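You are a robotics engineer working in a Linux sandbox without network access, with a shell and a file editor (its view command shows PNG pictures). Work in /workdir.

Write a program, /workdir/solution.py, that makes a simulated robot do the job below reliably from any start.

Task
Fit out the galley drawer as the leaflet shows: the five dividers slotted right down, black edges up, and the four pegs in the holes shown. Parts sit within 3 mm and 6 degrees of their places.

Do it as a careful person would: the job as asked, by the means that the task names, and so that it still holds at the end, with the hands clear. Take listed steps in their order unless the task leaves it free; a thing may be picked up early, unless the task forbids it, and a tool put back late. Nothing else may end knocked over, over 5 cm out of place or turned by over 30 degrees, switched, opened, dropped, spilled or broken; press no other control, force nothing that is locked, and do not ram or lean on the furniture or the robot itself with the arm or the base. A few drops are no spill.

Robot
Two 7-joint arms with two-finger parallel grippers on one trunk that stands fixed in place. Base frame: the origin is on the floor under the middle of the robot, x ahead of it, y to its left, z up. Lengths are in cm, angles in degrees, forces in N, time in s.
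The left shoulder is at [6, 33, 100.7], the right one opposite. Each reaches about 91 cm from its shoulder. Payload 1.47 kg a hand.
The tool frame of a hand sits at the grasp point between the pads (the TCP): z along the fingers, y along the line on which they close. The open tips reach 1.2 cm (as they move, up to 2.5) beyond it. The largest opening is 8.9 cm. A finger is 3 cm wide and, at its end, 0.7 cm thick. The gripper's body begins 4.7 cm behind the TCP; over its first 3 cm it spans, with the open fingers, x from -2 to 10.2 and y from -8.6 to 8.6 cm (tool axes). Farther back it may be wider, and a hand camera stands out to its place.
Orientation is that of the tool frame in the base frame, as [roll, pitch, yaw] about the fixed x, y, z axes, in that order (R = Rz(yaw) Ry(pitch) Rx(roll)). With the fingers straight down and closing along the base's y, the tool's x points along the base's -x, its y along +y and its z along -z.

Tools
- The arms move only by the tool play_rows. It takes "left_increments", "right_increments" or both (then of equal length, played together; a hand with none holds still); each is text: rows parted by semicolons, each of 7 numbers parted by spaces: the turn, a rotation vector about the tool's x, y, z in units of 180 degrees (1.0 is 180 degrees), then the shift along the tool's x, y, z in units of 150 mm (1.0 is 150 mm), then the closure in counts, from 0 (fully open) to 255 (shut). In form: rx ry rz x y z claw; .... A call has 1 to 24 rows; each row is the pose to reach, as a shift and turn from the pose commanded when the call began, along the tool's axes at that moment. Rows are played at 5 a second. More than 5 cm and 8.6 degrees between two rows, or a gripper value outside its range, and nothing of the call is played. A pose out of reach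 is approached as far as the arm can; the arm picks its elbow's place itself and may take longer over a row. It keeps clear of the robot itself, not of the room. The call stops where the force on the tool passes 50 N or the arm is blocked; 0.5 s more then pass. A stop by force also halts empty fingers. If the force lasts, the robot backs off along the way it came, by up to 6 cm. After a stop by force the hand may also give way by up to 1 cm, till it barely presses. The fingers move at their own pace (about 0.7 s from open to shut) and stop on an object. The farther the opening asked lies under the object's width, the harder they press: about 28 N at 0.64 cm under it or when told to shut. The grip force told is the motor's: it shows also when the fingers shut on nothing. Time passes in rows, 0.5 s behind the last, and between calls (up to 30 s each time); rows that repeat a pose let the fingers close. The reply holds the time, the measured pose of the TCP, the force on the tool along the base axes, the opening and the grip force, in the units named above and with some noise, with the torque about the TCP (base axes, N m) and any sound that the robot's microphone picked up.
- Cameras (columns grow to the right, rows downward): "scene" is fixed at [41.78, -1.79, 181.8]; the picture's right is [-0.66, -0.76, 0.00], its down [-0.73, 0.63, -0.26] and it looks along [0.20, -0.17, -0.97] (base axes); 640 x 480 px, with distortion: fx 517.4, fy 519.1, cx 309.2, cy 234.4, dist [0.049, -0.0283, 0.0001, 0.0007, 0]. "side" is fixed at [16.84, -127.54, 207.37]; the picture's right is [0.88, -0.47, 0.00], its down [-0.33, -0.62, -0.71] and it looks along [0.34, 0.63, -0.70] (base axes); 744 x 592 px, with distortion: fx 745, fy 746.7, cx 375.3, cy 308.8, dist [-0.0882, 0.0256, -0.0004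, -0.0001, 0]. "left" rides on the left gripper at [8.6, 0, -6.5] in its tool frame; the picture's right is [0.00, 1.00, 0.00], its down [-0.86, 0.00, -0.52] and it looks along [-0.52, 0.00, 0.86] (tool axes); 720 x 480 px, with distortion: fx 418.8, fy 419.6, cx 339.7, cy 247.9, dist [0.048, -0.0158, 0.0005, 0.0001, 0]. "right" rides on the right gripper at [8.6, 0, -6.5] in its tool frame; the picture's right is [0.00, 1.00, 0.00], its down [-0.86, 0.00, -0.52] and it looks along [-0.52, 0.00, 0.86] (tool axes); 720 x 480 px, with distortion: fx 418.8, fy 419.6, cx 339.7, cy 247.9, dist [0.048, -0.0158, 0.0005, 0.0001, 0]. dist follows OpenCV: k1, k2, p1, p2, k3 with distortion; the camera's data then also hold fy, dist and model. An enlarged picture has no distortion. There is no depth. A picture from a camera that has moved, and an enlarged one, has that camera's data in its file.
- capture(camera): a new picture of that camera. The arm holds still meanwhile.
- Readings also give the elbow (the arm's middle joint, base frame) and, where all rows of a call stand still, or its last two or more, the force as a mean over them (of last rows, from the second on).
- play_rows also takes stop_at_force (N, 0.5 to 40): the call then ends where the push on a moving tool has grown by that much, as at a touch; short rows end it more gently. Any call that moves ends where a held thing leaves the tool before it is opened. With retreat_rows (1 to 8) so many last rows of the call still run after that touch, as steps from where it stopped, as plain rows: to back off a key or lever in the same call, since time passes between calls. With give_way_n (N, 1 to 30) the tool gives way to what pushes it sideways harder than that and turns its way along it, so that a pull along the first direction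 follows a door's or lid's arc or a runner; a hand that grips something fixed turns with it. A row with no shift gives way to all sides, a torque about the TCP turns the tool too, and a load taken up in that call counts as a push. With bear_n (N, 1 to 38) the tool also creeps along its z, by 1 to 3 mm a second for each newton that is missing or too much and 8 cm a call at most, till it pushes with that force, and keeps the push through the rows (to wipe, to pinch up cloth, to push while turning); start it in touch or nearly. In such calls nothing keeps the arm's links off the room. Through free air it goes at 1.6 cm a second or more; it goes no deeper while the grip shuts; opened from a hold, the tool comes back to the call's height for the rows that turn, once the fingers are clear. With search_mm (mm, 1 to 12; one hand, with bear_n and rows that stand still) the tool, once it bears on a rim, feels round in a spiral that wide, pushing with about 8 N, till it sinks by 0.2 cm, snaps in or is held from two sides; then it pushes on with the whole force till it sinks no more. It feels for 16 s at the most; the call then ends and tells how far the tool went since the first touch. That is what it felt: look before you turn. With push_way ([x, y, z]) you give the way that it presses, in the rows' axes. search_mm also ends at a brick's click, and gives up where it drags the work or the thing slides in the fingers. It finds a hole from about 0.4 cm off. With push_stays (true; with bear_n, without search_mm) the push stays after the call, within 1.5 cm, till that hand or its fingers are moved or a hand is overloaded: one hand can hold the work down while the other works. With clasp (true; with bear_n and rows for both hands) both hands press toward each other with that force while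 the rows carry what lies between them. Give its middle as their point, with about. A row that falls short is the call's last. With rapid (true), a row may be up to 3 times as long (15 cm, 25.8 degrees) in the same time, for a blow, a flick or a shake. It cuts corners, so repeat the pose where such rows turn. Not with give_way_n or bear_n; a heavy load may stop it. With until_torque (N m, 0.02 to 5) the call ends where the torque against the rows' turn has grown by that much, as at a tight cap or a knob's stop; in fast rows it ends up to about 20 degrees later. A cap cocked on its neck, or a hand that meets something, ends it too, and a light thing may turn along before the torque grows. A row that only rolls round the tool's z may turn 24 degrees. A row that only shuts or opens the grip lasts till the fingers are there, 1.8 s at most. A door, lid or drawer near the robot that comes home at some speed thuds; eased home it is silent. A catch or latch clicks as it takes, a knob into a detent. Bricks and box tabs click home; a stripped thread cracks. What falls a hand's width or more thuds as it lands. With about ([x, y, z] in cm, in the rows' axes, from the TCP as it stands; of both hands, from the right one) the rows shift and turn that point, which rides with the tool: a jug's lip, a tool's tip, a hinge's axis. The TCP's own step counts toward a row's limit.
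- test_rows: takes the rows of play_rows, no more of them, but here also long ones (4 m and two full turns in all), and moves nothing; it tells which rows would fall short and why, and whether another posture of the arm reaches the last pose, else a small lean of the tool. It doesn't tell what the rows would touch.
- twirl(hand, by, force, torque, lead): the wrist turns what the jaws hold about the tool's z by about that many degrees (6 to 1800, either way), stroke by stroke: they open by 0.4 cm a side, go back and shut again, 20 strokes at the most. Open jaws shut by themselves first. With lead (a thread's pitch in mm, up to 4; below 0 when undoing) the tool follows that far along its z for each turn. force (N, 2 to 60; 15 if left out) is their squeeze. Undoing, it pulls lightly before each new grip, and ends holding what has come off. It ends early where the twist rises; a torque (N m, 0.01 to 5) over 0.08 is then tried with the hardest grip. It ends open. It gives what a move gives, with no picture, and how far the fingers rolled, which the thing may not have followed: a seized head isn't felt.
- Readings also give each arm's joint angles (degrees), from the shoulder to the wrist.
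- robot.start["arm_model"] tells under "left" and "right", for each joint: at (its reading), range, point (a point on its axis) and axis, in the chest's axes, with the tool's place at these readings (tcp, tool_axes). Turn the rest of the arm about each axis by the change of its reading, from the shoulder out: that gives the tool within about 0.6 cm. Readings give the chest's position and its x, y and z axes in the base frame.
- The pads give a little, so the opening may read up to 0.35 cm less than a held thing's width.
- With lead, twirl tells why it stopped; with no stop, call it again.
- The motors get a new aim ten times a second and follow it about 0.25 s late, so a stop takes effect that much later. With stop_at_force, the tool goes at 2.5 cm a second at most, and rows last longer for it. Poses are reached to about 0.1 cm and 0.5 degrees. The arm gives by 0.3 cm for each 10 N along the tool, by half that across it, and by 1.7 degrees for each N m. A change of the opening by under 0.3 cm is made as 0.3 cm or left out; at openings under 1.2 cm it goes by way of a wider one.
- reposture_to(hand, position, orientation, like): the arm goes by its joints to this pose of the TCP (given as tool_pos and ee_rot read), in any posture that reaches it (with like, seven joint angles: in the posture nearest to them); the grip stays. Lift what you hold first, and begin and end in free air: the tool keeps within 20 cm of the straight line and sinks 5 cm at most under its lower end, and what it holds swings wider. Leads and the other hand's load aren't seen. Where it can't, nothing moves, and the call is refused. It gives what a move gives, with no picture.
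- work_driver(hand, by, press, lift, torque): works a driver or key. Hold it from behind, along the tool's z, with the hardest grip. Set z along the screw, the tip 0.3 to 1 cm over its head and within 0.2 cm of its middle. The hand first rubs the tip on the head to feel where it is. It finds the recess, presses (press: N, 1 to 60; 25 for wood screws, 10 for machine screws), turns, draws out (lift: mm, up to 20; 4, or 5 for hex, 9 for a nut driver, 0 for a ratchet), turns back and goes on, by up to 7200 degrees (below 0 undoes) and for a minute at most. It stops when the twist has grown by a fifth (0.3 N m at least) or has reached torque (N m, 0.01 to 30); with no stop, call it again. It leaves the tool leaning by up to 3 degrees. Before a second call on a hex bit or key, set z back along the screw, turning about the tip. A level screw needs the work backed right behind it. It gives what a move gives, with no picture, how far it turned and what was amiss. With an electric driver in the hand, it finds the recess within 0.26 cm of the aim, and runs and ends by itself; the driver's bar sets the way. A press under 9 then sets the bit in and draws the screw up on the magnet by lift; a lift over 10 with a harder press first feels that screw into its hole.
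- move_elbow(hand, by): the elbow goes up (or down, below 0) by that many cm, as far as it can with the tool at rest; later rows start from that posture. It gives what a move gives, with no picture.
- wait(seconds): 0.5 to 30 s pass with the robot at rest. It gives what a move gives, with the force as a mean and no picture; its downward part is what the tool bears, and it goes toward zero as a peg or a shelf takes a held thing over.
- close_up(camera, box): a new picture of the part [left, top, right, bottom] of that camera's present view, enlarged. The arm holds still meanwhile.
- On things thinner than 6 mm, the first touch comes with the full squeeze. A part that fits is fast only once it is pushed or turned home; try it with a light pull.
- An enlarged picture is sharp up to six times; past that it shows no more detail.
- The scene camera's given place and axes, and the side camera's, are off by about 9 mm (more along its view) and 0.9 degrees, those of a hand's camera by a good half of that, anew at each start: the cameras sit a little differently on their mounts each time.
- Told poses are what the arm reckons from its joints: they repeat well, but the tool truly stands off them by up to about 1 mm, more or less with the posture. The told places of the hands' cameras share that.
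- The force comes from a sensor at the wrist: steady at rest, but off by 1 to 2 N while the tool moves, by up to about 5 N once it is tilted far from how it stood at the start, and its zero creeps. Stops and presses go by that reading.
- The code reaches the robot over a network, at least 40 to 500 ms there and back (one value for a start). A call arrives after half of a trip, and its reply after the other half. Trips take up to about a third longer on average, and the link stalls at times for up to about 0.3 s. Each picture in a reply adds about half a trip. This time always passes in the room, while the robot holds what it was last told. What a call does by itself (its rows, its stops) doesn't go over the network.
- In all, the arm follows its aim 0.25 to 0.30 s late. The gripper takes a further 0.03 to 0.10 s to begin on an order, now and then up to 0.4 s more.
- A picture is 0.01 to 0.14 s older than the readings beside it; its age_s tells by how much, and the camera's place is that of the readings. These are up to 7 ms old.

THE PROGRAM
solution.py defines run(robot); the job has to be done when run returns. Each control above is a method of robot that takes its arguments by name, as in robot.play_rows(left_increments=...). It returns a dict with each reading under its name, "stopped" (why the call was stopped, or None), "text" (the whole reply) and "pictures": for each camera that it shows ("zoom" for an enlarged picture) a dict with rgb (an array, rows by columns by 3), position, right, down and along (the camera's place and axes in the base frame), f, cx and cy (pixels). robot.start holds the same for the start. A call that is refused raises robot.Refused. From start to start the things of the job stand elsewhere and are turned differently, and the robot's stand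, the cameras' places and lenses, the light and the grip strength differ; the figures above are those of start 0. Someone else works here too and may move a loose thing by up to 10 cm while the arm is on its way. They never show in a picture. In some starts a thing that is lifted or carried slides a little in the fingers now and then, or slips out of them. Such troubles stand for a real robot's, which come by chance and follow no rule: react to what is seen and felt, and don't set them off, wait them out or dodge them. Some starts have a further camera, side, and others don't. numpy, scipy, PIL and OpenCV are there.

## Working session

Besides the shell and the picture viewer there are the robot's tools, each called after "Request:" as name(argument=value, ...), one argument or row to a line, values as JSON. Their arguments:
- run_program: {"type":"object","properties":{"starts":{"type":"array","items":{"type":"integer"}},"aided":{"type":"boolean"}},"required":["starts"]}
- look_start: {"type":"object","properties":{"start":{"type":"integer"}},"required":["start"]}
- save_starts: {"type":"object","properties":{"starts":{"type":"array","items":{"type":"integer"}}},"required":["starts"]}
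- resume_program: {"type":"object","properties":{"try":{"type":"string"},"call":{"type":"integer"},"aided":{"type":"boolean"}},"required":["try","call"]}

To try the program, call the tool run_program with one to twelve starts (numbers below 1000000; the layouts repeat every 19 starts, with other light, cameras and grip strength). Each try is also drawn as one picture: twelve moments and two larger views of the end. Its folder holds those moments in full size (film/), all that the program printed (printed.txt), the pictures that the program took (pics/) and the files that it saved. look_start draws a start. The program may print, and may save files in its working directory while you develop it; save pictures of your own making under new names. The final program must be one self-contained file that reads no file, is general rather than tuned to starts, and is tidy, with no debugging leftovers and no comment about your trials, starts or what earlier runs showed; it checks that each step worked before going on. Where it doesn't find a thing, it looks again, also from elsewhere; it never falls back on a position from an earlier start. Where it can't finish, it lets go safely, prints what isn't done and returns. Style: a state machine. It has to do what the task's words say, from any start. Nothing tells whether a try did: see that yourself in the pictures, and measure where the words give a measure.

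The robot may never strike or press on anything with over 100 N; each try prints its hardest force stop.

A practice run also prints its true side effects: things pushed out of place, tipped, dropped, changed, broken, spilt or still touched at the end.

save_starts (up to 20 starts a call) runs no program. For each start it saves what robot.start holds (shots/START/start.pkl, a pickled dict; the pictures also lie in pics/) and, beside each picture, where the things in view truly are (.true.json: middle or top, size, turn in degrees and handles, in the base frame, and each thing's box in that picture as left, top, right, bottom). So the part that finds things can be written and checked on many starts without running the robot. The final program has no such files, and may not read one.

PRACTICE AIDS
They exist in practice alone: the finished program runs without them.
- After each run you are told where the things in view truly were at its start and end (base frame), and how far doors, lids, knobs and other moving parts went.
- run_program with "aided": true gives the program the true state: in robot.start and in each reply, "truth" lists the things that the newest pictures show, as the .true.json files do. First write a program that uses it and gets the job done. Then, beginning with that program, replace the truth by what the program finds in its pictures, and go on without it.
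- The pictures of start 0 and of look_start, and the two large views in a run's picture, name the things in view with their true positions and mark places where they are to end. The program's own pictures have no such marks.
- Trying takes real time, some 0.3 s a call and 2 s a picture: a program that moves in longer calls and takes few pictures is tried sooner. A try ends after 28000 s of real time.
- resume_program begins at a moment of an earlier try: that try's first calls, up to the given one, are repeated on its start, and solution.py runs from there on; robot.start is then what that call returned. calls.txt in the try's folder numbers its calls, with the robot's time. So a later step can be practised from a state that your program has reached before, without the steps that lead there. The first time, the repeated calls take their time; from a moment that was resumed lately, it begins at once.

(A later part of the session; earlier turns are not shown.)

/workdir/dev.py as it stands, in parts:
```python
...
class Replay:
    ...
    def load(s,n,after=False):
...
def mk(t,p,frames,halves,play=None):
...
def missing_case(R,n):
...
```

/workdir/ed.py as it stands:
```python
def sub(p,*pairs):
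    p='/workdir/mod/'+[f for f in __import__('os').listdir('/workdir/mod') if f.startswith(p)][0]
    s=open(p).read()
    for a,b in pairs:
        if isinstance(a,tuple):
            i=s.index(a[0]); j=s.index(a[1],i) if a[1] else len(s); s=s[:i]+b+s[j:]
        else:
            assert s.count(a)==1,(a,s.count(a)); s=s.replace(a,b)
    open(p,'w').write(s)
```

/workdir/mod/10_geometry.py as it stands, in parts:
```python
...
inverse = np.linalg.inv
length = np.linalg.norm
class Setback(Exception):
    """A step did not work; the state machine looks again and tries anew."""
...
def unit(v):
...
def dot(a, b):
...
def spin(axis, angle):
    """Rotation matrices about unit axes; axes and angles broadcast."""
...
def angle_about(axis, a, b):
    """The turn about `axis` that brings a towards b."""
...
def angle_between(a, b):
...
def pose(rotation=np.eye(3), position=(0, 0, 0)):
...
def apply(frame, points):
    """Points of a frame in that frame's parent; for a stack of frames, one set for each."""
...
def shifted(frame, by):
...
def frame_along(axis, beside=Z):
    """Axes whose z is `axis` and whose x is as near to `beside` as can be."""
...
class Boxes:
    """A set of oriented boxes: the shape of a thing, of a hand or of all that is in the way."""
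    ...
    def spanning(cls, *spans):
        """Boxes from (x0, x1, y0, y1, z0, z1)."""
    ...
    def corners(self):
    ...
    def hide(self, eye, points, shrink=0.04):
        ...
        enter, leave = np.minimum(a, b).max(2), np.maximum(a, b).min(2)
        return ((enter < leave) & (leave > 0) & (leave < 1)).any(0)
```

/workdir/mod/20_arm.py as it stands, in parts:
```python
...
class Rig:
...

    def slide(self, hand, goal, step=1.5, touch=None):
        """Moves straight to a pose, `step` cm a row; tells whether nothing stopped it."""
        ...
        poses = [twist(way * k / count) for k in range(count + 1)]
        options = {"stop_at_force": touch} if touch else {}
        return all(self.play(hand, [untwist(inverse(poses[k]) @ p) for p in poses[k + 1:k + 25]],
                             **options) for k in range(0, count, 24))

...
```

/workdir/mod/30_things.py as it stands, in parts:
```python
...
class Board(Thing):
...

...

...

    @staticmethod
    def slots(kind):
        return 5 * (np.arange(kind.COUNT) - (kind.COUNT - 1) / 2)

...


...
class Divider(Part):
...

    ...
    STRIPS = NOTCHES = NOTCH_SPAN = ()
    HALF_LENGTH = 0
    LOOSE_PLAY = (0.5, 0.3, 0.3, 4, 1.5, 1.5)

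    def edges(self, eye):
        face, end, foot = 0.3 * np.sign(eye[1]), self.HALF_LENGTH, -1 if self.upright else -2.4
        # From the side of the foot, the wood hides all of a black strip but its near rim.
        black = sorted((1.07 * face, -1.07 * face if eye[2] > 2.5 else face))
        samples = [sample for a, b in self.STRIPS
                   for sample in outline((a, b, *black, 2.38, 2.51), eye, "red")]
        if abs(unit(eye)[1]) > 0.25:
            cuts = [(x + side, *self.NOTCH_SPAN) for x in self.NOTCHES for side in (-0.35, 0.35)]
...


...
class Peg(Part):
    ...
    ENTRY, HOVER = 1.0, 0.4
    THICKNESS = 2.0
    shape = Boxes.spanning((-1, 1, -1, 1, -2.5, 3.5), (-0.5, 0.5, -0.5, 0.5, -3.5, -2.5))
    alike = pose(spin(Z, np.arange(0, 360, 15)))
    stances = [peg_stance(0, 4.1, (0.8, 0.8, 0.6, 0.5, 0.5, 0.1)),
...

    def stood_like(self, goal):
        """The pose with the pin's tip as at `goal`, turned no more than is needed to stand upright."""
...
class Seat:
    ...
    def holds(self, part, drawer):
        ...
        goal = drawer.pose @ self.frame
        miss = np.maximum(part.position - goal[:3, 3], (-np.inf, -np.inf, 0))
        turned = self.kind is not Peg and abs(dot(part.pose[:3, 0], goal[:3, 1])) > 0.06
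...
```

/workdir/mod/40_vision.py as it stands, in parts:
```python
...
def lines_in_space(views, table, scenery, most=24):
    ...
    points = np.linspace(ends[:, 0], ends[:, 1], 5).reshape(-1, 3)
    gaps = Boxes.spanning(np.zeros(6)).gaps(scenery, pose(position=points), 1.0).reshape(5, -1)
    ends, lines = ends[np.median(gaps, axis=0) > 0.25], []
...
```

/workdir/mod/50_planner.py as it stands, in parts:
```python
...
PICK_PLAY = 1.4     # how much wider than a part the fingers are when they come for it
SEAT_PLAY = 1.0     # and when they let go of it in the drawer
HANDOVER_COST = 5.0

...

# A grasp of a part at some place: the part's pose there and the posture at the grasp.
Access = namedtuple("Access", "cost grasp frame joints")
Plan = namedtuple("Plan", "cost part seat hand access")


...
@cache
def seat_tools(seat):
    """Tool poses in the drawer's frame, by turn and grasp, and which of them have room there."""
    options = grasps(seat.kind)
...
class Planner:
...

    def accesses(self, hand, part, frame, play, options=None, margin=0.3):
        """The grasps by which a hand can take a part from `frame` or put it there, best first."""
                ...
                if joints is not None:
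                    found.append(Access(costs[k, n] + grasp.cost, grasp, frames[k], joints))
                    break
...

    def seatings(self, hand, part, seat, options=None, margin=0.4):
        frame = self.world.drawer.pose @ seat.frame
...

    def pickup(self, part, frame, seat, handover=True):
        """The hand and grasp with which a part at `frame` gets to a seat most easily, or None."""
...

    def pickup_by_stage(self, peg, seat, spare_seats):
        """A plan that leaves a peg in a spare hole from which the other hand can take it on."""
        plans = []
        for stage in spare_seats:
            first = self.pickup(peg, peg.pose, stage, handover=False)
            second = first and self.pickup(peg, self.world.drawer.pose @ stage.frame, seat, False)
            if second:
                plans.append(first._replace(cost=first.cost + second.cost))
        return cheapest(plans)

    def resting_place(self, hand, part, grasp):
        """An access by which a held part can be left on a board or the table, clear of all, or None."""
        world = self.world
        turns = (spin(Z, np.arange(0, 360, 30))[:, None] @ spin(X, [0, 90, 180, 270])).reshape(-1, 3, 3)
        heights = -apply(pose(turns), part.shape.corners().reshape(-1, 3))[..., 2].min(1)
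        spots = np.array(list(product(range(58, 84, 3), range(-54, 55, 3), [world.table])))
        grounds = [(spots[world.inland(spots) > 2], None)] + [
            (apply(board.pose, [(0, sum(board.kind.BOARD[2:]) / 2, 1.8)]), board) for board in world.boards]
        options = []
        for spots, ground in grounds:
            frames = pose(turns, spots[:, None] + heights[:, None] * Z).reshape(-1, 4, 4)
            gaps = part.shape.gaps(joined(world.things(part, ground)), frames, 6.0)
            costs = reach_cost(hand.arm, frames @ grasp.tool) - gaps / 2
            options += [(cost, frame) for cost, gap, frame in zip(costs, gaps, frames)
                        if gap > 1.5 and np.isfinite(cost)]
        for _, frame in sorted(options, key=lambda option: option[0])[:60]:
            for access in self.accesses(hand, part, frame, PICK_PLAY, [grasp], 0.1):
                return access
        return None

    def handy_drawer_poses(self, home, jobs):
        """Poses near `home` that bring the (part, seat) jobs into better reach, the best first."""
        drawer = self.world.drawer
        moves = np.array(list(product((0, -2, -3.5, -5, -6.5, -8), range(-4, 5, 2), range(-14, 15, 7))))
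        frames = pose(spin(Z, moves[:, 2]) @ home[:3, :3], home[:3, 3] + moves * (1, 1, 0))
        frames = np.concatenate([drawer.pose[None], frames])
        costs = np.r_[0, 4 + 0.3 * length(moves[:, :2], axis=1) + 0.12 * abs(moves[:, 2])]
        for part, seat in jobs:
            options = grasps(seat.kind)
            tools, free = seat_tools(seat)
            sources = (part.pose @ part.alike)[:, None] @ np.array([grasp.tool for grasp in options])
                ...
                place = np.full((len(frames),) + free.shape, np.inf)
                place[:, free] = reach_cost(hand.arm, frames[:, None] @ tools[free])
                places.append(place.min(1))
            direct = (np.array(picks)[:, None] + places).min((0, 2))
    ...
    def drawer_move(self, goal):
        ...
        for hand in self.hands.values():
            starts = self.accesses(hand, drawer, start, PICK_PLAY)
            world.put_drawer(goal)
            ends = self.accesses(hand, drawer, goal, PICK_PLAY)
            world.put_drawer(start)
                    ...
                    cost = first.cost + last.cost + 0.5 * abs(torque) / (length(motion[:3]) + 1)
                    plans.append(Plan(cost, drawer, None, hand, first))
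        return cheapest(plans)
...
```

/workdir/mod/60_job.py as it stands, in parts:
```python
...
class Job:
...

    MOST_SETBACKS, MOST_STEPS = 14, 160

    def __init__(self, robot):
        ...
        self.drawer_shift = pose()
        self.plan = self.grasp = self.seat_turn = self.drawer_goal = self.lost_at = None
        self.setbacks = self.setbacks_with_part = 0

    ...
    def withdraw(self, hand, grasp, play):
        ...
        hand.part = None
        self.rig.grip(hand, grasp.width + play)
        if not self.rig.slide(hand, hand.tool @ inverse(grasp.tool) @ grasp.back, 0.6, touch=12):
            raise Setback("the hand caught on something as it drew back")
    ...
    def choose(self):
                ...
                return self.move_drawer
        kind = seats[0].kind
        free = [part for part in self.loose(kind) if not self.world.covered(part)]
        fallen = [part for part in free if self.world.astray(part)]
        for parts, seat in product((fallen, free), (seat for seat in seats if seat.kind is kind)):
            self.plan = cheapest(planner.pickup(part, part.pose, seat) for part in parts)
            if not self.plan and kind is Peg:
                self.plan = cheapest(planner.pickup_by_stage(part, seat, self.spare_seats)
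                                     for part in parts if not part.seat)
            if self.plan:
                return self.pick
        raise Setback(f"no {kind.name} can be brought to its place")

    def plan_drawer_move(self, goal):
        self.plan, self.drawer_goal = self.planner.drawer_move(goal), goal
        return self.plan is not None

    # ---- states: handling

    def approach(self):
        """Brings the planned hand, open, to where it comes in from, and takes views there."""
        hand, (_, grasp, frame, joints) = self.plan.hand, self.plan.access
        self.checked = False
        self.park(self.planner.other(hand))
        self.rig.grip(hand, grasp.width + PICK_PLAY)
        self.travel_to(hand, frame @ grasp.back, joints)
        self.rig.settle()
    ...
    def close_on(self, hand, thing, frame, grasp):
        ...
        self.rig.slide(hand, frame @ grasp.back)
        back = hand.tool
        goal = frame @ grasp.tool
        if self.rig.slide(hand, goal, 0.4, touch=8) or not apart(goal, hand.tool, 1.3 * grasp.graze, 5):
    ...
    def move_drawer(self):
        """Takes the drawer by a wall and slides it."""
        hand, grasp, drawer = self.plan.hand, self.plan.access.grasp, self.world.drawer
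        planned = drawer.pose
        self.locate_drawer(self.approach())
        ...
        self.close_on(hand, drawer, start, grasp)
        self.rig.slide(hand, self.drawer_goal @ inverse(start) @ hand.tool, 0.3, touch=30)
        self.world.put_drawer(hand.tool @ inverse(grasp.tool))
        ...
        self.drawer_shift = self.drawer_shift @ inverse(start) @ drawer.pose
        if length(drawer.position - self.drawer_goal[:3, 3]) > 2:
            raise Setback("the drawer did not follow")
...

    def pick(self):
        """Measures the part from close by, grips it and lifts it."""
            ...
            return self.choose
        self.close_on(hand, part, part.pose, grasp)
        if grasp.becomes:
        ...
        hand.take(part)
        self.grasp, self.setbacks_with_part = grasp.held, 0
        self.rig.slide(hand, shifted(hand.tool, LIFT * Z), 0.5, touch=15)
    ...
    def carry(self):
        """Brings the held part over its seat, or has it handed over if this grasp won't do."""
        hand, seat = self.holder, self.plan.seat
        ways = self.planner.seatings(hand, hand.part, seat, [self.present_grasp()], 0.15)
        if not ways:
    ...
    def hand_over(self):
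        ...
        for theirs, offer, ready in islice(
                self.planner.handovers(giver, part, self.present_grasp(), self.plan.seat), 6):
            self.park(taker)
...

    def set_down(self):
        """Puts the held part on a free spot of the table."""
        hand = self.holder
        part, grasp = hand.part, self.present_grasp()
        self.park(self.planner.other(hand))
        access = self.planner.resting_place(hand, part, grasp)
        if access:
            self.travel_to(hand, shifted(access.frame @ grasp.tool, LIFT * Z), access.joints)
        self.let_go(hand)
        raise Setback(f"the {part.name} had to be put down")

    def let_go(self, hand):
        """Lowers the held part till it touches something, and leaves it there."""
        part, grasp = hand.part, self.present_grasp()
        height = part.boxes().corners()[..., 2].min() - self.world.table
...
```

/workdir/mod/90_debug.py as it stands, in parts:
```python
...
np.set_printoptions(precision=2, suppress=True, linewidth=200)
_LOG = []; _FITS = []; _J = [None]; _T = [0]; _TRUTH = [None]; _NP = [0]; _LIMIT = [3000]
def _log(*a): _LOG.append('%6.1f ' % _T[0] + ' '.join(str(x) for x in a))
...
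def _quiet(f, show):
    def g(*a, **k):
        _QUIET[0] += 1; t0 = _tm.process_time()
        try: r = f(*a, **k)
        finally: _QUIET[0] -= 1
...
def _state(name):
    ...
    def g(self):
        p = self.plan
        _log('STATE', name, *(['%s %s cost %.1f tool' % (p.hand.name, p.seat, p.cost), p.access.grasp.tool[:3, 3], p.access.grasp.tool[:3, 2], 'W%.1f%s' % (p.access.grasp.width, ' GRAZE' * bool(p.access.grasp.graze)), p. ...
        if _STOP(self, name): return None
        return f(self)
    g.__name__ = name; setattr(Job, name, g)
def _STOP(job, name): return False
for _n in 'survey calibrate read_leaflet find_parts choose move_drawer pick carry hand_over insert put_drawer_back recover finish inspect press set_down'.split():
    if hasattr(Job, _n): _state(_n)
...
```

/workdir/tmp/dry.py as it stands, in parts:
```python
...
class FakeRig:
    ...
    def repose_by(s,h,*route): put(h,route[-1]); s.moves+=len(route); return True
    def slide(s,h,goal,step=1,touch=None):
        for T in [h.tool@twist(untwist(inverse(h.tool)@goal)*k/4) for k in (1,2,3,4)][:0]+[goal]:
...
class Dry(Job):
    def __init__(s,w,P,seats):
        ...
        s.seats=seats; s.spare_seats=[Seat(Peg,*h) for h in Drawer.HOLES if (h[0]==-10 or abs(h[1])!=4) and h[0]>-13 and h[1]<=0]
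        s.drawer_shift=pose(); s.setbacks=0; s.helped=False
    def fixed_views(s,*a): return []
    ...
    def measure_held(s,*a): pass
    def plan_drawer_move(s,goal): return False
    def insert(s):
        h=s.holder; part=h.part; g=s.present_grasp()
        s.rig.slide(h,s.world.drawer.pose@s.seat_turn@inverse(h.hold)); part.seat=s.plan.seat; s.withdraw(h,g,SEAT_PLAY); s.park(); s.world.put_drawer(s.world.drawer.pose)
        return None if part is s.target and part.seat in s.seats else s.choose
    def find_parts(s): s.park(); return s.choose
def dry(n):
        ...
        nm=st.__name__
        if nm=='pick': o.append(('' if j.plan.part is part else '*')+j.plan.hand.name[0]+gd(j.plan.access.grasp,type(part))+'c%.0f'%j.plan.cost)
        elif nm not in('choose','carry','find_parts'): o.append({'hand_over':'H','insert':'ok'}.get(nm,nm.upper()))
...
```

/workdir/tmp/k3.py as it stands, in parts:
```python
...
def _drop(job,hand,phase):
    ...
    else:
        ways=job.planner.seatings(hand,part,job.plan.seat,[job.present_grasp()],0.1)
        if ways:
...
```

```bash
cd /workdir && cat > tmp/v8.py <<'E'
exec(open('/workdir/dev.py').read())
cases=pickle.load(open('tmp/pegcases.pkl','rb'))
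def lin(a,b,k): return lambda f,g: (g[...,0]-a*g[...,1]-b*g[...,2])/k
def mix(a,b,k,o): return lambda f,g: (g[...,0]-a*g[...,1]-b*g[...,2])/(g[...,0]+o)*k
V=[None,lin(.6,.55,200),lin(.6,.55,280),mix(.6,.55,1.5,150),mix(.6,.55,1.0,60),lin(.8,.4,220)]
res=[]
for run,st,pv,table,things in cases:
    views=[]
    for rgb,p,off,spread in pv:
        c=Camera(p['cam']); c.offset,c.spread=off,spread; views.append(View(c,dict(p,rgb=rgb),Boxes(*p['shape'])))
    row=[]; T=[mk(*x) for x in things]; pegs=[t for t in T if type(t) is Peg]; rest=[t for t in T if type(t) is not Peg]
    for F in V:
        if F:
            for v,(rgb,*_) in zip(views,pv):
                f=rgb.astype(np.float32); v.channels['orange']=F(f,cv2.GaussianBlur(f,(0,0),0.7))
        C=Scan(views,table,joined(rest)).candidates(Peg,Peg.stances,20)
        ranks=[next((k for k,c in enumerate(C) if length(c.position-p.position)<1.6 and abs(dot(c.pose[:3,2],p.pose[:3,2]))>.9),20) for p in pegs]
        row.append('%d/%d'%(max(ranks),len(C)))
    print(run,st,row,flush=True)
E
python tmp/v8.py; sed -i 's/^V=.*/V=[(0.6,0.55),(0.6,0.65),(0.5,0.7),(0.7,0.5)]/' tmp/v7.py; python tmp/v7.py | tail -1
```

```text
17 1 ['5/20', '5/14', '5/14', '5/18', '6/18', '5/14']
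17 2 ['3/20', '3/20', '3/20', '3/20', '3/20', '3/20']
17 3 ['20/20', '3/14', '3/8', '20/16', '20/20', '20/14']
17 7 ['4/20', '3/5', '3/4', '3/6', '3/11', '3/4']
17 9 ['3/20', '3/5', '3/4', '3/8', '3/8', '3/4']
18 20 ['3/20', '3/8', '3/7', '3/11', '3/11', '3/9']
18 21 ['3/20', '3/17', '3/11', '3/17', '3/20', '3/16']
18 22 ['3/20', '3/16', '3/13', '3/15', '3/20', '3/14']
18 23 ['3/20', '3/7', '3/5', '3/7', '3/9', '3/5']
18 24 ['9/20', '3/6', '4/6', '4/10', '6/12', '3/7']
18 25 ['3/20', '3/9', '3/5', '3/11', '3/12', '3/8']
18 26 ['3/20', '3/7', '3/7', '3/10', '3/12', '3/7']
18 27 ['3/20', '3/8', '3/8', '3/12', '3/13', '3/8']
18 28 ['3/20', '3/10', '3/8', '3/14', '3/14', '3/11']
18 30 ['3/20', '3/10', '3/7', '3/10', '3/11', '3/8']
18 31 ['3/20', '3/20', '3/20', '3/20', '3/20', '3/20']
18 32 ['3/20', '3/9', '3/7', '3/13', '3/12', '3/7']
[0.94 0.93 0.94 0.93] [0.81 0.79 0.81 0.79]
```

```bash
cd /workdir && cat > tmp/e3.py <<'E'
import sys; sys.path.insert(0,'/workdir')
from ed import sub
sub('40',('"rust": 0.08,','"orange": 0.1,'),
('''        red, green, blue = np.moveaxis(np.log(cv2.GaussianBlur(rgb, (0, 0), 0.7) + 10), 2, 0)
''','''        red, _, blue = np.moveaxis(np.log(cv2.GaussianBlur(rgb, (0, 0), 0.7) + 10), 2, 0)
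'''),
('''                         "orange": red - 0.6 * green - 0.4 * blue,
                         "rust": (rgb[..., 0] - 1.2 * rgb[..., 1]) / 128}''','''                         "orange": rgb @ np.float32((1, -0.6, -0.55)) / 128}'''),
('np.ones((15, 15))) / 0.13','np.ones((15, 15))) / 0.22'))
E
python tmp/e3.py; sed -i 's/"rust"/"orange"/g' mod/30_things.py; sed -i 's/^V=.*/V=[None]/' tmp/v8.py; python tmp/v8.py | cut -d' ' -f3- | tr '\n' ' '
python - <<'E'
import glob,re
for f in sorted(glob.glob('/workdir/runs/01[0-248]_start*/log.txt')+glob.glob('/workdir/runs/00*_start*/log.txt')):
    L=open(f).read().split('\n'); g=None; gp=None
    for i,l in enumerate(L):
        m=re.match(r'\s*([\d.]+)\s+grip (\w+) 0 -> ([\d.]+)',l)
        if m and float(m[3])>.3: g=(float(m[1]),m[2],m[3],i)
        if 'SLIP in' in l or 'has slipped' in l and 'SLIP in' not in L[i-1]:
            print(f.split('/')[-2],g[1:3],'dt %.1f'%(float(l.split()[0])-g[0]),re.sub(r'\s+',' ',' | '.join(x[7:70] for x in L[g[3]+1:i] if 'slide' in x or 'repose' in x))[:150],'>>',re.sub(r'array|\s+','',l)[12:150])
E
```

```text
['5/15'] ['3/20'] ['3/15'] ['3/5'] ['3/6'] ['3/8'] ['3/17'] ['3/14'] ['3/7'] ['3/6'] ['3/10'] ['3/7'] ['3/9'] ['3/8'] ['3/9'] ['3/20'] ['3/8'] 009_start1 ('right', '1.95') dt 19.1  slide right True to [ 68.9 -33.25 87.42] err [-0.09 -0.02 | repose right True [ 54. 16. 106.] dq 1 w 1.95 | repose right True [61. 23. 88.] dq 1 w 1. >> :thepeghasslippedfromthefingers
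011_start3 ('left', '0.65') dt 3.7  slide left True to [73.57 42.16 86.63] err [ 0.02 -0.03 0.01 >> eposture_to('left',([73.5,23.5,88.6]),([0.29,0.,-0.96]))('right',([35.,-42.9,101.]),([0.18,-0.,-0.98]))
014_start4 ('right', '1.99') dt 5.3  slide right True to [ 79.6 -39.9 87.89] err [-0.07 0.04 - | repose right True [ 79. -40. 93.] dq 5 w 1.99 >> eposture_to('left',([35.,43.,101.1]),([0.17,0.,-0.99]))('right',([76.8,-20.3,90.2]),([0.57,0.3,-0.76]))
014_start7 ('right', '0.64') dt 0.0  >> lay_rows('left',([35.,43.,101.]),([0.17,-0.,-0.98]))('right',([72.1,-13.1,85.4]),([-0.,-0.02,-1.]))
018_start23 ('right', '2.0') dt 3.7  slide right True to [ 68.67 -42.91 88.08] err [-0.04 0.04  >> eposture_to('left',([35.,43.,101.]),([0.18,0.,-0.98]))('right',([68.6,-42.9,88.1]),([0.55,-0.15,-0.82]))
018_start26 ('right', '1.95') dt 0.0  >> lay_rows('left',([35.,43.,101.]),([0.17,-0.,-0.98]))('right',([66.1,-31.4,85.1]),([0.58,0.,-0.82]))
018_start26 ('right', '2.0') dt 0.0  >> lay_rows('left',([35.,42.9,101.]),([0.18,-0.,-0.98]))('right',([78.5,-29.,86.3]),([0.58,-0.01,-0.82]))
018_start26 ('right', '2.0') dt 3.8  slide right True to [ 82.42 -34.78 88.17] err [-0.03 -0.06 - >> eposture_to('left',([35.,43.,101.]),([0.18,0.,-0.98]))('right',([68.3,9.1,92.6]),([0.23,0.52,-0.82]))
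018_start31 ('left', '1.96') dt 47.6  slide left True to [ 55.07 -22.3 88.64] err [-0.01 0.09 -0 | repose left True [67. 2. 93.] dq 0 w 1.96 | repose left True [ 67. 25. 100.] dq 2 w 1.96 >> eposture_to('left',([71.6,23.9,85.4]),([0.08,-0.,-1.]))('right',([35.,-43.,100.9]),([0.17,0.,-0.98]))
```

```bash
cd /workdir && cat > tmp/e4.py <<'E'
import sys; sys.path.insert(0,'/workdir')
from ed import sub
sub('30',('''    HALF_LENGTH = 0
    LOOSE_PLAY = (0.5, 0.3, 0.3, 4, 1.5, 1.5)
''','''    HALF_LENGTH = 0
    LOOSE_PLAY = (0.5, 0.3, 0.3, 4, 1.5, 1.5)
    RESTS = spin(X, [0, 90, 180, 270])

    def ridge(self):
        """The ends of its highest long line; the middle of its upper face where it lies flat."""
        y, z = self.pose[2, 1:3]
        spot = np.array([0, 0.3 * np.sign(y), 2.5 * np.sign(z) * (abs(z) > 0.15)])
        return apply(self.pose, spot + np.outer((-1, 1), self.HALF_LENGTH * X))
'''),
('''    THICKNESS = 2.0
''','''    THICKNESS = 2.0
    RESTS = spin(Y, [90, -90])
'''),
('''    def stood_like(self, goal):''','''    def ridge(self):
        return apply(self.pose, [-2.5 * Z, 3.5 * Z]) + frame_along(self.pose[:3, 2])[:, 0]

    def stood_like(self, goal):'''))
sub('50',('''SEAT_PLAY = 1.0     # and when they let go of it in the drawer
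''','''TIGHT_PLAY = 0.7    # the same, where there is little room
SEAT_PLAY = 1.0     # and when they let go of it in the drawer
'''),
('''# A grasp of a part at some place: the part's pose there and the posture at the grasp.
Access = namedtuple("Access", "cost grasp frame joints")
Plan = namedtuple("Plan", "cost part seat hand access")
''','''# A hand's grasp of a part at some place: the part's pose there, the posture and the fingers' play.
Access = namedtuple("Access", "cost hand grasp frame joints play")
# A part is taken by an access and brought to its goal: a seat, or a pose to which it is slid.
Plan = namedtuple("Plan", "cost part goal access")
'''),
('''@cache
def seat_tools(seat):''','''def presses(ridge):
    """Ways to set the shut fingertips on a line, in a level frame at its middle, x along it."""
    for share, heading, tilt, aside in product((0.15, 0.5, 0.85), range(0, 360, 90), (0, 20, 35),
                                               (-1.2, 0, 1.2)):
        axes, spot = tool_axes(heading, tilt), ridge[0] + share * (ridge[1] - ridge[0])
        if not (tilt and aside):
            tool = corners_at(axes, spot + aside * axes[:, 0], -Z, 0)
            yield Grasp(tool, shifted(tool, LIFT * Z), 0, abs(share - 0.5) + tilt / 30, 0.7)


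@cache
def seat_tools(seat):'''),
('options=None, margin=0.3):','options=None, margin=0.2):'),
('found.append(Access(costs[k, n] + grasp.cost, grasp, frames[k], joints))','found.append(Access(costs[k, n] + grasp.cost, hand, grasp, frames[k], joints, play))'),
(('    def seatings(self','    @staticmethod\n    def partners'),'''    def picks(self, part, frame, options=None):
        """All accesses to a part at `frame`, best first; tight ones only if there is no other."""
        options = options or grasps(type(part)) + rescue_grasps(type(part))
        for play in (PICK_PLAY, TIGHT_PLAY):
            found = [access for hand in self.hands.values()
                     for access in self.accesses(hand, part, frame, play, options, play / 7)]
            if found:
                break
        return sorted(found, key=lambda access: access.cost)

    def seatings(self, hand, part, seat, options=None, margin=0.25):
        """The accesses by which a hand can put a part in a seat; none if a loose part is in the way."""
        frame = self.world.drawer.pose @ seat.frame
        loose = joined(other for other in self.world.parts if other is not part and not other.seat)
        if part.shape.gaps(loose, shifted(frame, np.outer((0, 0.5, 1), LIFT * Z))).min() < 0.2:
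            return []
        return self.accesses(hand, part, frame, SEAT_PLAY, options, margin)

    def seat_grasps(self, part, seat):
        """For each hand the (cost, grasp) pairs that serve a seat."""
        return {hand: [(place.cost, place.grasp) for place in self.seatings(hand, part, seat)[:40]]
                for hand in self.hands.values()}

'''),
(('    def pickup(self','    def pickup_by_stage'),'''    def takers(self, giver, part, mine, serving, relay):
        """The other hand's (cost, grasp) pairs for taking a part over, best first.

        They serve the seat; or, with `relay`, they let the giver take the part back in a way that does.
        """
        if not relay:
            return self.partners(part, mine, serving[self.other(giver)])[:10]
        relays = self.partners(part, mine, [(0, grasp) for grasp in relay_grasps(type(part))])
        return [(cost + HANDOVER_COST + more, grasp) for cost, grasp in relays[:8]
                for more, _ in self.partners(part, grasp, serving[giver])[:1]]

    def handovers(self, giver, part, mine, seat):
        """Ways to pass a part on, each as the other hand's grasp and the postures of both."""
        serving = self.seat_grasps(part, seat)
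        for relay in (False, True):
            for _, theirs in self.takers(giver, part, mine, serving, relay):
                for postures in islice(self.meetings(giver, part, mine, theirs), 2):
                    yield theirs, *postures

    def direct_pickup(self, part, picks, seat):
        """The best plan in which one of the picks serves the seat as it is, or None."""
        plans = []
        for hand in {pick.hand.name: pick.hand for pick in picks}.values():
            mine = [pick for pick in picks if pick.hand is hand]
            places = self.seatings(hand, part, seat, [pick.grasp.held for pick in mine])
            plans += [Plan(pick.cost + place.cost - pick.grasp.cost, part, seat, pick)
                      for pick, place in product(mine, places) if place.grasp is pick.grasp.held]
        return cheapest(plans)

    def pickup(self, part, frame, seat):
        """The easiest plan to bring a part from `frame` to a seat, with handovers if need be, or None."""
        picks = self.picks(part, frame, grasps(type(part))) if frame[2, 2] > 0.98 else []
        picks = picks or self.picks(part, frame)
        best = self.direct_pickup(part, picks, seat)
        serving = picks and self.seat_grasps(part, seat)
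        for relay, pick in chain(product([False], picks[:80]), product([True], picks[:15])):
            if best and best.cost < pick.cost + HANDOVER_COST * (1 + relay) + 1:
                continue
            for cost, theirs in self.takers(pick.hand, part, pick.grasp.held, serving, relay)[:2]:
                plan = Plan(pick.cost + HANDOVER_COST + cost, part, seat, pick)
                if cheapest([best, plan]) is plan and any(
                        self.meetings(pick.hand, part, pick.grasp.held, theirs)):
                    best = plan
        return best

'''),
(('    def pickup_by_stage','    def handy_drawer_poses'),'''    def pickup_by_stage(self, peg, seat, spare_seats):
        """A plan that leaves a peg in a spare hole from which the other hand can take it on."""
        plans, picks = [], self.picks(peg, peg.pose)
        for stage in spare_seats:
            first, frame = self.direct_pickup(peg, picks, stage), self.world.drawer.pose @ stage.frame
            second = first and self.direct_pickup(peg, self.picks(peg, frame, grasps(Peg)), seat)
            if second:
                plans.append(first._replace(cost=first.cost + second.cost))
        return cheapest(plans)

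    def pickup_by_rest(self, part, seat):
        """A plan that lays a part down where it can be taken anew for its seat, or None."""
        for pick in self.picks(part, part.pose)[:12:3]:
            if self.resting_place(pick.hand, part, pick.grasp.held, seat):
                return Plan(pick.cost, part, seat, pick)
        return None

    def resting_place(self, hand, part, grasp, seat=None):
        """An access by which a held part can be left on a board or the table, or None.

        With a seat, it is one from which the part can be brought there.
        """
        world = self.world
        turns = (spin(Z, np.arange(0, 360, 30))[:, None] @ part.RESTS).reshape(-1, 3, 3)
        heights = -apply(pose(turns), part.shape.corners().reshape(-1, 3))[..., 2].min(1)
        spots = np.array(list(product(range(58, 84, 3), range(-54, 55, 3), [world.table])))
        grounds = [(spots[world.inland(spots) > 3], None)] + [
            (apply(board.pose, [(0, sum(board.kind.BOARD[2:]) / 2, 1.8)]), board) for board in world.boards]
        frames, costs = [], []
        for spots, ground in grounds:
            here = pose(turns, spots[:, None] + heights[:, None] * Z).reshape(-1, 4, 4)
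            gaps = part.shape.gaps(joined(world.things(part, ground)), here, 6.0)
            frames.append(here[gaps > 1.5])
            costs.append(reach_cost(hand.arm, frames[-1] @ grasp.tool) - gaps[gaps > 1.5] / 2)
        frames, costs = np.concatenate(frames), np.concatenate(costs)
        if seat:
            onward = [reach_cost(taker.arm, frames @ turn @ theirs.tool) + cost
                      for taker, serving in self.seat_grasps(part, seat).items()
                      for (cost, theirs), turn in product(serving[:40:4], part.alike[::6])]
            costs += np.min(onward, 0) if onward else np.inf
        best = frames[np.argsort(costs)[:min(60, np.isfinite(costs).sum())]]
        accesses = (access for frame in best
                    for access in self.accesses(hand, part, frame, PICK_PLAY, [grasp], 0.1))
        return next((access for access in islice(accesses, 4)
                     if not seat or self.pickup(part, access.frame, seat)), None)

    def drag(self, part):
        """A plan to slide a part that cannot be taken to where there is more room, or None."""
        world, ridge = self.world, part.ridge()
        level = Thing(pose(spin(Z, angle_about(Z, X, ridge[1] - ridge[0])), ridge.mean(0)), FLAT_PLAY)
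        others = joined(world.things(part))
        spots = pose(position=np.linspace(*ridge, 7))
        choices = []
        for way, distance in product(ring(8), (0.7, 1.4, 3, 6, 9, 12)):
            by = level.pose[:3, :3] @ way * distance
            gaps = part.shape.gaps(others, shifted(part.pose, np.linspace(0, by, 9) + 0.3 * Z), 0.0)
            if gaps.min() > gaps[0] - 0.15 and world.inland(part.position + by) > 2:
                room = [POINT.gaps(others, shifted(spots, shift + 3 * Z), 4.0).mean() for shift in (0 * Z, by)]
                choices += [(room[1] - room[0] - 0.02 * distance, way * distance, by)] * (room[1] > room[0])
        plans = []
        for gain, shift, by in sorted(choices, key=lambda choice: -choice[0]):
            # A peg rolls, by half the fingers' way; they must not run off it meanwhile.
            rolled = shift * Y * (type(part) is Peg)
            options = [grasp for grasp in presses(apply(inverse(level.pose), ridge))
                       if not rolled.any() or abs(grasp.tool[1, 0]) > 0.99
                       and abs(grasp.tool[1, 3] + rolled[1]) < 1.45]
            goal = level.pose @ pose(position=shift + rolled)
            plan = options and cheapest(self.slides(level, goal, options, 0))
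            if plan:
                taken = bool(self.picks(part, shifted(part.pose, by)))
                plans.append(plan._replace(cost=-gain - 10 * taken, part=part))
                if taken or len(plans) == 5:
                    break
        return cheapest(plans)

    def slides(self, thing, goal, options, play):
        """Plans in which one grasp serves a thing both where it is and at `goal`."""
        for hand in self.hands.values():
            ends = self.accesses(hand, thing, goal, play, options)
            for first, last in product(self.accesses(hand, thing, thing.pose, play, options), ends):
                if first.grasp is last.grasp:
                    yield Plan(first.cost + last.cost, thing, goal, first)

'''),
('plans.append(Plan(cost, drawer, None, hand, first))','plans.append(Plan(cost, drawer, goal, first))'),
('''            starts = self.accesses(hand, drawer, start, PICK_PLAY)''','''            starts = self.accesses(hand, drawer, start, PICK_PLAY, margin=0.3)'''),
('''            ends = self.accesses(hand, drawer, goal, PICK_PLAY)''','''            ends = self.accesses(hand, drawer, goal, PICK_PLAY, margin=0.3)'''),
('''                place[:, free] = reach_cost(hand.arm, frames[:, None] @ tools[free])
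''','''                poses = frames[:, None] @ tools[free]
                place[:, free] = np.maximum(reach_cost(hand.arm, poses),
                                            reach_cost(hand.arm, shifted(poses, LIFT * Z)))
'''))
sub('10',('''        return ((enter < leave) & (leave > 0) & (leave < 1)).any(0)
''','''        return ((enter < leave) & (leave > 0) & (leave < 1)).any(0)


POINT = Boxes.spanning(np.zeros(6))
'''))
sub('40',('Boxes.spanning(np.zeros(6)).gaps','POINT.gaps'))
sub('60',('self.seat_turn = self.drawer_goal = self.lost_at','self.seat_turn = self.lost_at'),
(('        kind = seats[0].kind\n','    def plan_drawer_move'),'''        kind = seats[0].kind
        seats = [seat for seat in seats if seat.kind is kind]
        free = [part for part in self.loose(kind) if not self.world.covered(part)]
        fallen = [part for part in free if self.world.astray(part)]
        for parts in (fallen, [part for part in free if part not in fallen]):
            for seat in seats:
                if self.plan_pickup(parts, seat):
                    return self.pick
            for part in parts:
                self.plan = part.drags < self.MOST_DRAGS and planner.drag(part)
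                if self.plan:
                    return self.drag
        raise Setback(f"no {kind.name} can be brought to its place")

    def plan_pickup(self, parts, seat):
        """Plans to bring one of the parts to a seat; if need be, by way of another place."""
        planner = self.planner
        self.plan = (cheapest(planner.pickup(part, part.pose, seat) for part in parts)
                     or cheapest(planner.pickup_by_stage(part, seat, self.spare_seats)
                                 for part in parts if type(part) is Peg and not part.seat)
                     or cheapest(planner.pickup_by_rest(part, seat) for part in parts))
        return self.plan is not None

'''),
('self.plan = part.drags < self.MOST_DRAGS and planner.drag(part)','self.plan = self.drags < self.MOST_DRAGS and planner.drag(part)'),
('MOST_SETBACKS, MOST_STEPS = 14, 160','MOST_SETBACKS, MOST_STEPS, MOST_DRAGS = 14, 160, 5'),
('self.setbacks = self.setbacks_with_part = 0','self.setbacks = self.setbacks_with_part = self.drags = 0'),
('self.plan, self.drawer_goal = self.planner.drawer_move(goal), goal','self.plan = self.planner.drawer_move(goal)'),
('''        hand, (_, grasp, frame, joints) = self.plan.hand, self.plan.access
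''','''        _, hand, grasp, frame, joints, play = self.plan.access
'''),
('''        self.rig.grip(hand, grasp.width + PICK_PLAY)
        self.travel_to(hand, frame''','''        self.rig.grip(hand, grasp.width + play)
        self.travel_to(hand, frame'''),
('''        back = hand.tool
''','''        back, opening = hand.tool, hand.opening
'''),
('''            self.rig.grip(hand, grasp.width + PICK_PLAY)
        self.rig.slide(hand, back''','''            self.rig.grip(hand, opening)
        self.rig.slide(hand, back'''),
('''        hand, grasp, drawer = self.plan.hand, self.plan.access.grasp, self.world.drawer
''','''        _, drawer, goal, (_, hand, grasp, *_) = self.plan
'''),
('self.drawer_goal @ inverse(start)','goal @ inverse(start)'),('self.drawer_goal[:3, 3]','goal[:3, 3]'),
(('    def pick(self):','        self.close_on(hand, part, part.pose, grasp)'),'''    def measure_loose(self, views, part):
        """Measures a part from close by; tells whether it lies about as the plan takes it to."""
        planned = part.pose
        for part.play in (part.play, part.LOOSE_PLAY):
            if measure(views, part, self.world.things()).good:
                return (length(part.position - planned[:3, 3]) < 1.2
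                        and angle_between(part.pose[:3, 2], planned[:3, 2]) < 8)
            part.pose = planned
        raise Setback(f"the {part.name} is not where it was")

    def drag(self):
        """Presses the shut fingertips on a part and slides it to where there is more room."""
        _, part, goal, (_, hand, grasp, frame, *_) = self.plan
        planned = part.position
        self.drags += 1
        if not self.measure_loose(self.approach(), part):
            return self.choose
        frame, by = shifted(frame, part.position - planned), (goal - frame)[:3, 3]
        self.rig.slide(hand, frame @ grasp.back)
        self.rig.slide(hand, shifted(frame @ grasp.tool, -0.5 * Z), 0.3, touch=3)
        if hand.tool[2, 3] < (frame @ grasp.tool)[2, 3] + grasp.graze:
            down = (hand.tool[:3, :3].T @ -Z).tolist()
            self.rig.slide(hand, shifted(hand.tool, by), 0.5, bear_n=6, push_way=down)
        self.rig.slide(hand, shifted(hand.tool, LIFT * Z), 0.5, touch=12)
        self.lost_at, part.play = part.position + by / 2, part.LOOSE_PLAY
        part.pose = shifted(part.pose, by)
        return self.find_parts

    def pick(self):
        """Measures the part from close by, grips it and lifts it."""
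        _, part, _, (_, hand, grasp, frame, *_) = self.plan
        views = self.approach()
        part.pose = frame
        if not self.measure_loose(views, part):
            return self.choose
'''),
('self.grasp, self.setbacks_with_part = grasp.held, 0','self.grasp, self.setbacks_with_part, self.drags = grasp.held, 0, 0'),
('''        hand, seat = self.holder, self.plan.seat
        ways = self.planner.seatings(hand, hand.part, seat, [self.present_grasp()], 0.15)''','''        hand, seat = self.holder, self.plan.goal
        ways = self.planner.seatings(hand, hand.part, seat, [self.present_grasp()], 0.05)'''),
('self.present_grasp(), self.plan.seat), 6)','self.present_grasp(), self.plan.goal), 6)'),
('''        hand, seat = self.holder, self.plan.seat
        part, helper''','''        hand, seat = self.holder, self.plan.goal
        part, helper'''),
(('    def set_down(self):','    def let_go'),'''    def set_down(self):
        """Lays the held part down; if it can, where it may be taken in a better way."""
        hand = self.holder
        part, grasp = hand.part, self.present_grasp()
        self.setbacks += 1
        self.park(self.planner.other(hand))
        access = (self.planner.resting_place(hand, part, grasp, self.plan.goal)
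                  or self.planner.resting_place(hand, part, grasp))
        if access:
            self.travel_to(hand, shifted(access.frame @ grasp.tool, LIFT * Z), access.joints)
        self.let_go(hand)
        return self.find_parts

'''))
sub('20',('''    def slide(self, hand, goal, step=1.5, touch=None):''','''    def slide(self, hand, goal, step=1.5, touch=None, **options):'''),
('''        options = {"stop_at_force": touch} if touch else {}
''','''        if touch:
            options["stop_at_force"] = touch
'''))
sub('90',("(p.hand.name, p.seat, p.cost)","(p.access.hand.name, p.goal if name == 'pick' else (p.goal - p.access.frame)[:2, 3], p.cost)"),("if name in ('pick', 'move_drawer')","if name in ('pick', 'move_drawer', 'drag')"),("press set_down'","press set_down drag'"),
("'W%.1f%s' % (p.access.grasp.width, ","'W%.1f+%.1f%s' % (p.access.grasp.width, p.access.play, "),
("        if _STOP(self, name): return None\n","        if _STOP(self, name): return None\n        if _tm.process_time() - _CPU0[0] > _LIMIT[1] and name != 'finish': _print('CPU LIMIT'); return None\n"),("_LIMIT = [3000]","_LIMIT = [3000, 1000]; _CPU0 = [0]"),("t0 = _tm.process_time()\n    try: job.run()","t0 = _CPU0[0] = _tm.process_time()\n    try: job.run()"))
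E
python tmp/e4.py && sed -i 's/job.plan.seat/job.plan.goal/' tmp/k3.py && python - <<'E'
s=open('/workdir/tmp/dry.py').read()
s=s.replace('s.plan.seat','s.plan.goal').replace('j.plan.hand.name[0]','j.plan.access.hand.name[0]').replace('s.setbacks=0;','s.setbacks=s.drags=0;').replace('touch=None):','touch=None,**k):')
s=s.replace("+'c%.0f'%j.plan.cost)","+('t' if j.plan.access.play<1 else '')+'c%.0f'%j.plan.cost)\n        elif nm=='drag': o.append('DRAG%s'%(j.plan.goal-j.plan.access.frame)[:2,3].round(1))")
s=s.replace("    def find_parts(s)","""    def let_go(s,h):
        part=h.part; g=s.present_grasp(); s.rig.slide(h,shifted(h.tool,-LIFT*Z)); s.withdraw(h,g,PICK_PLAY)
    def drag(s):
        part=s.plan.part; T=part.pose; Job.drag(s)
        if type(part) is Peg:
            by=part.position-T[:3,3]; ax=unit(T[:3,2]*(1,1,0)); part.pose=shifted(T,(by+ax*dot(by,ax))/2)
        return s.find_parts
    def find_parts(s)""")
open('/workdir/tmp/dry.py','w').write(s)
E
export OMP_NUM_THREADS=1 OPENBLAS_NUM_THREADS=1; (timeout 550 python tmp/dry.py n 2 34 50 62 99 & timeout 550 python tmp/dry.py n 30 90 102; wait)
```

```text
Traceback (most recent call last):
  File "/workdir/tmp/dry.py", line 59, in <module>
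    for n in range(int(sys.argv[1]),len(B),int(sys.argv[2])) if sys.argv[1]!='n' else map(int,sys.argv[2:]): dry(n)
                                                                                                             ~~~^^^
  File "/workdir/tmp/dry.py", line 53, in dry
    try: st=st()
            ~~^^
  File "/workdir/mod/60_job.py", line 277, in choose
    self.plan = self.drags < self.MOST_DRAGS and planner.drag(part)
                                                 ~~~~~~~~~~~~^^^^^^
  File "/workdir/mod/50_planner.py", line 429, in drag
    choices += [(room[1] - room[0] - 0.02 * distance, way * distance, by)] * (room[1] > room[0])
               ~~~~~~~~~~~~~~~~~~~~~~~~~~~~~~~~~~~~~~~~~~~~~~~~~~~~~~~~~~~~^~~~~~~~~~~~~~~~~~~~~
TypeError: can't multiply sequence by non-int of type 'numpy.bool'
Traceback (most recent call last):
  File "/workdir/tmp/dry.py", line 59, in <module>
    for n in range(int(sys.argv[1]),len(B),int(sys.argv[2])) if sys.argv[1]!='n' else map(int,sys.argv[2:]): dry(n)
                                                                                                             ~~~^^^
  File "/workdir/tmp/dry.py", line 53, in dry
    try: st=st()
            ~~^^
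  File "/workdir/mod/60_job.py", line 277, in choose
    self.plan = self.drags < self.MOST_DRAGS and planner.drag(part)
                                                 ~~~~~~~~~~~~^^^^^^
  File "/workdir/mod/50_planner.py", line 429, in drag
    choices += [(room[1] - room[0] - 0.02 * distance, way * distance, by)] * (room[1] > room[0])
               ~~~~~~~~~~~~~~~~~~~~~~~~~~~~~~~~~~~~~~~~~~~~~~~~~~~~~~~~~~~~^~~~~~~~~~~~~~~~~~~~~
TypeError: can't multiply sequence by non-int of type 'numpy.bool'
```

```bash
cd /workdir && python - <<'E'
import sys; sys.path.insert(0,'/workdir')
from ed import sub
sub('50',('''                choices += [(room[1] - room[0] - 0.02 * distance, way * distance, by)] * (room[1] > room[0])
''','''                if room[1] > room[0] + 0.1:
                    choices.append((room[1] - room[0] - 0.02 * distance, way * distance, by))
'''))
E
export OMP_NUM_THREADS=1 OPENBLAS_NUM_THREADS=1; (timeout 550 python tmp/dry.py n 2 34 50 62 99 & timeout 550 python tmp/dry.py n 30 90 102; wait)
```

```text
30 5 peg drawer [68.5 -2.3 77.8] t58 ax[-0.6  0.6  0.5] | *rUc2 ok *rUc3 ok FAIL no peg can be brought to its place m9 39s
90 15 peg drawer [ 71.9 -11.3  78.7] t37 ax[0.3 0.5 0.8] | rL2tc7 ok m5 2s
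102 17 peg table [ 58.  -12.8  75. ] t90 ax[-0.9  0.4 -0. ] | rL2tc15 H ok m7 4sTraceback (most recent call last):
  File "/workdir/tmp/dry.py", line 59, in <module>
    for n in range(int(sys.argv[1]),len(B),int(sys.argv[2])) if sys.argv[1]!='n' else map(int,sys.argv[2:]): dry(n)
                                                                                                             ~~~^^^
  File "/workdir/tmp/dry.py", line 53, in dry
    try: st=st()
            ~~^^
  File "/workdir/tmp/dry.py", line 38, in drag
    part=s.plan.part; T=part.pose; Job.drag(s)
                                   ~~~~~~~~^^^
  File "/workdir/mod/60_job.py", line 356, in drag
    if not self.measure_loose(self.approach(), part):
                              ~~~~~~~~~~~~~^^
  File "/workdir/mod/60_job.py", line 302, in approach
    self.rig.grip(hand, grasp.width + play)
    ~~~~~~~~~~~~~^^^^^^^^^^^^^^^^^^^^^^^^^^
  File "/workdir/tmp/dry.py", line 11, in grip
    h.claw=int(255*(1-o/FULL_OPENING)); h.opening=o if o else s.job.width
                                                              ^^^^^^^^^^^
AttributeError: 'Dry' object has no attribute 'width'
```

```bash
cd /workdir && sed -i 's/part=s.plan.part; T=part.pose; Job.drag(s)/part=s.plan.part; T=part.pose; s.width=0; Job.drag(s)/' tmp/dry.py; export OMP_NUM_THREADS=1 OPENBLAS_NUM_THREADS=1; (timeout 550 python tmp/dry.py n 2 34 50  & timeout 550 python tmp/dry.py n 62 99; wait)
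```

```text
62 10 comb table [ 72.4 -21.1  76.1] t39 ax[1. 0. 0.] | DRAG[12.   0.6] rS2tc24 H H ok m15 4s
2 0 cros table [72.   8.7 76.5] t16 ax[ 1. -0. -0.] | DRAG[0. 3.] lS2c6 ok m6 5s
34 5 comb table [ 71.9 -10.3  76.1] t88 ax[ 1.  -0.1  0. ] | DRAG[-0.1 -1.4] rL5c12 H ok m9 3s
99 16 cros table [74.5 12.2 76.1] t38 ax[1.  0.1 0. ] | DRAG[3.  0.2] lS3c22 H H ok m15 6s
50 8 cros table [75.1 31.3 77.9] t41 ax[ 1.  0. -0.] | DRAG[2.1 2.2] lS1c5 ok m6 4s
```

```bash
cd /workdir && cat > tmp/v9.py <<'E'
exec(open('/workdir/dev.py').read())
import cProfile,pstats,time
R=Replay(17,3); views,table,known,hints,found=missing_case(R,55)
pr=cProfile.Profile(); pr.enable(); r=find_missing(views,table,known,hints); pr.disable()
print(len(views),[(t.name,t.position,t.agreement) for t in r])
pstats.Stats(pr).sort_stats('cumtime').print_stats(22)
E
OMP_NUM_THREADS=1 python tmp/v9.py | sed 's/np.int64//g' | cut -c1-150 | grep -v '^$'
```

```text
11 [('peg', array([ 76.2 , -35.46,  77.37]), Agreement(count=(461), expected=(489), views=(8))), ('peg', array([ 80.17, -40.78,  77.38]), Agreement(co
         61122640 function calls (61122492 primitive calls) in 104.559 seconds
   Ordered by: cumulative time
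   List reduced from 334 to 22 due to restriction <22>
   ncalls  tottime  percall  cumtime  percall filename:lineno(function)
        1    0.002    0.002  104.588  104.588 /workdir/mod/40_vision.py:412(find_missing)
        6    0.002    0.000   64.689   10.782 /workdir/mod/40_vision.py:379(confirm)
      113    0.007    0.000   64.671    0.572 /workdir/mod/40_vision.py:258(measure)
    13794    1.267    0.000   45.912    0.003 /workdir/mod/40_vision.py:101(visible_edges)
      113    0.737    0.007   43.128    0.382 /workdir/mod/40_vision.py:174(fit)
     8580    0.094    0.000   42.699    0.005 {built-in method builtins.sum}
     6215    1.855    0.000   30.447    0.005 /workdir/mod/40_vision.py:122(find_edges)
    13838    0.224    0.000   28.906    0.002 /workdir/mod/40_vision.py:57(shows)
        2    0.025    0.013   26.176   13.088 /workdir/mod/40_vision.py:356(fallen_dividers)
     6912    0.326    0.000   25.038    0.004 /workdir/mod/40_vision.py:373(<genexpr>)
    13838    8.348    0.001   23.175    0.002 /workdir/mod/10_geometry.py:162(hide)
    77804    9.940    0.000   22.748    0.000 /workdir/mod/40_vision.py:41(project)
    10065    0.725    0.000   22.285    0.002 /workdir/mod/40_vision.py:107(support)
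      113    0.141    0.001   21.499    0.190 /workdir/mod/40_vision.py:242(snap)
    27573    0.158    0.000   19.302    0.001 /workdir/mod/40_vision.py:116(<genexpr>)
    12408    0.282    0.000   18.440    0.001 /workdir/mod/30_things.py:200(edges)
     4068    0.016    0.000   16.572    0.004 /workdir/mod/40_vision.py:251(<genexpr>)
  2268675   16.557    0.000   16.557    0.000 {method 'reduce' of 'numpy.ufunc' objects}
   147522    0.397    0.000   13.856    0.000 /workdir/mod/40_vision.py:37(frame)
   119755    4.394    0.000   13.756    0.000 /workdir/mod/30_things.py:11(line)
   150121    0.442    0.000   13.753    0.000 /workdir/mod/10_geometry.py:92(twist)
       44    0.135    0.003   12.432    0.283 /workdir/mod/40_vision.py:69(explain)
```

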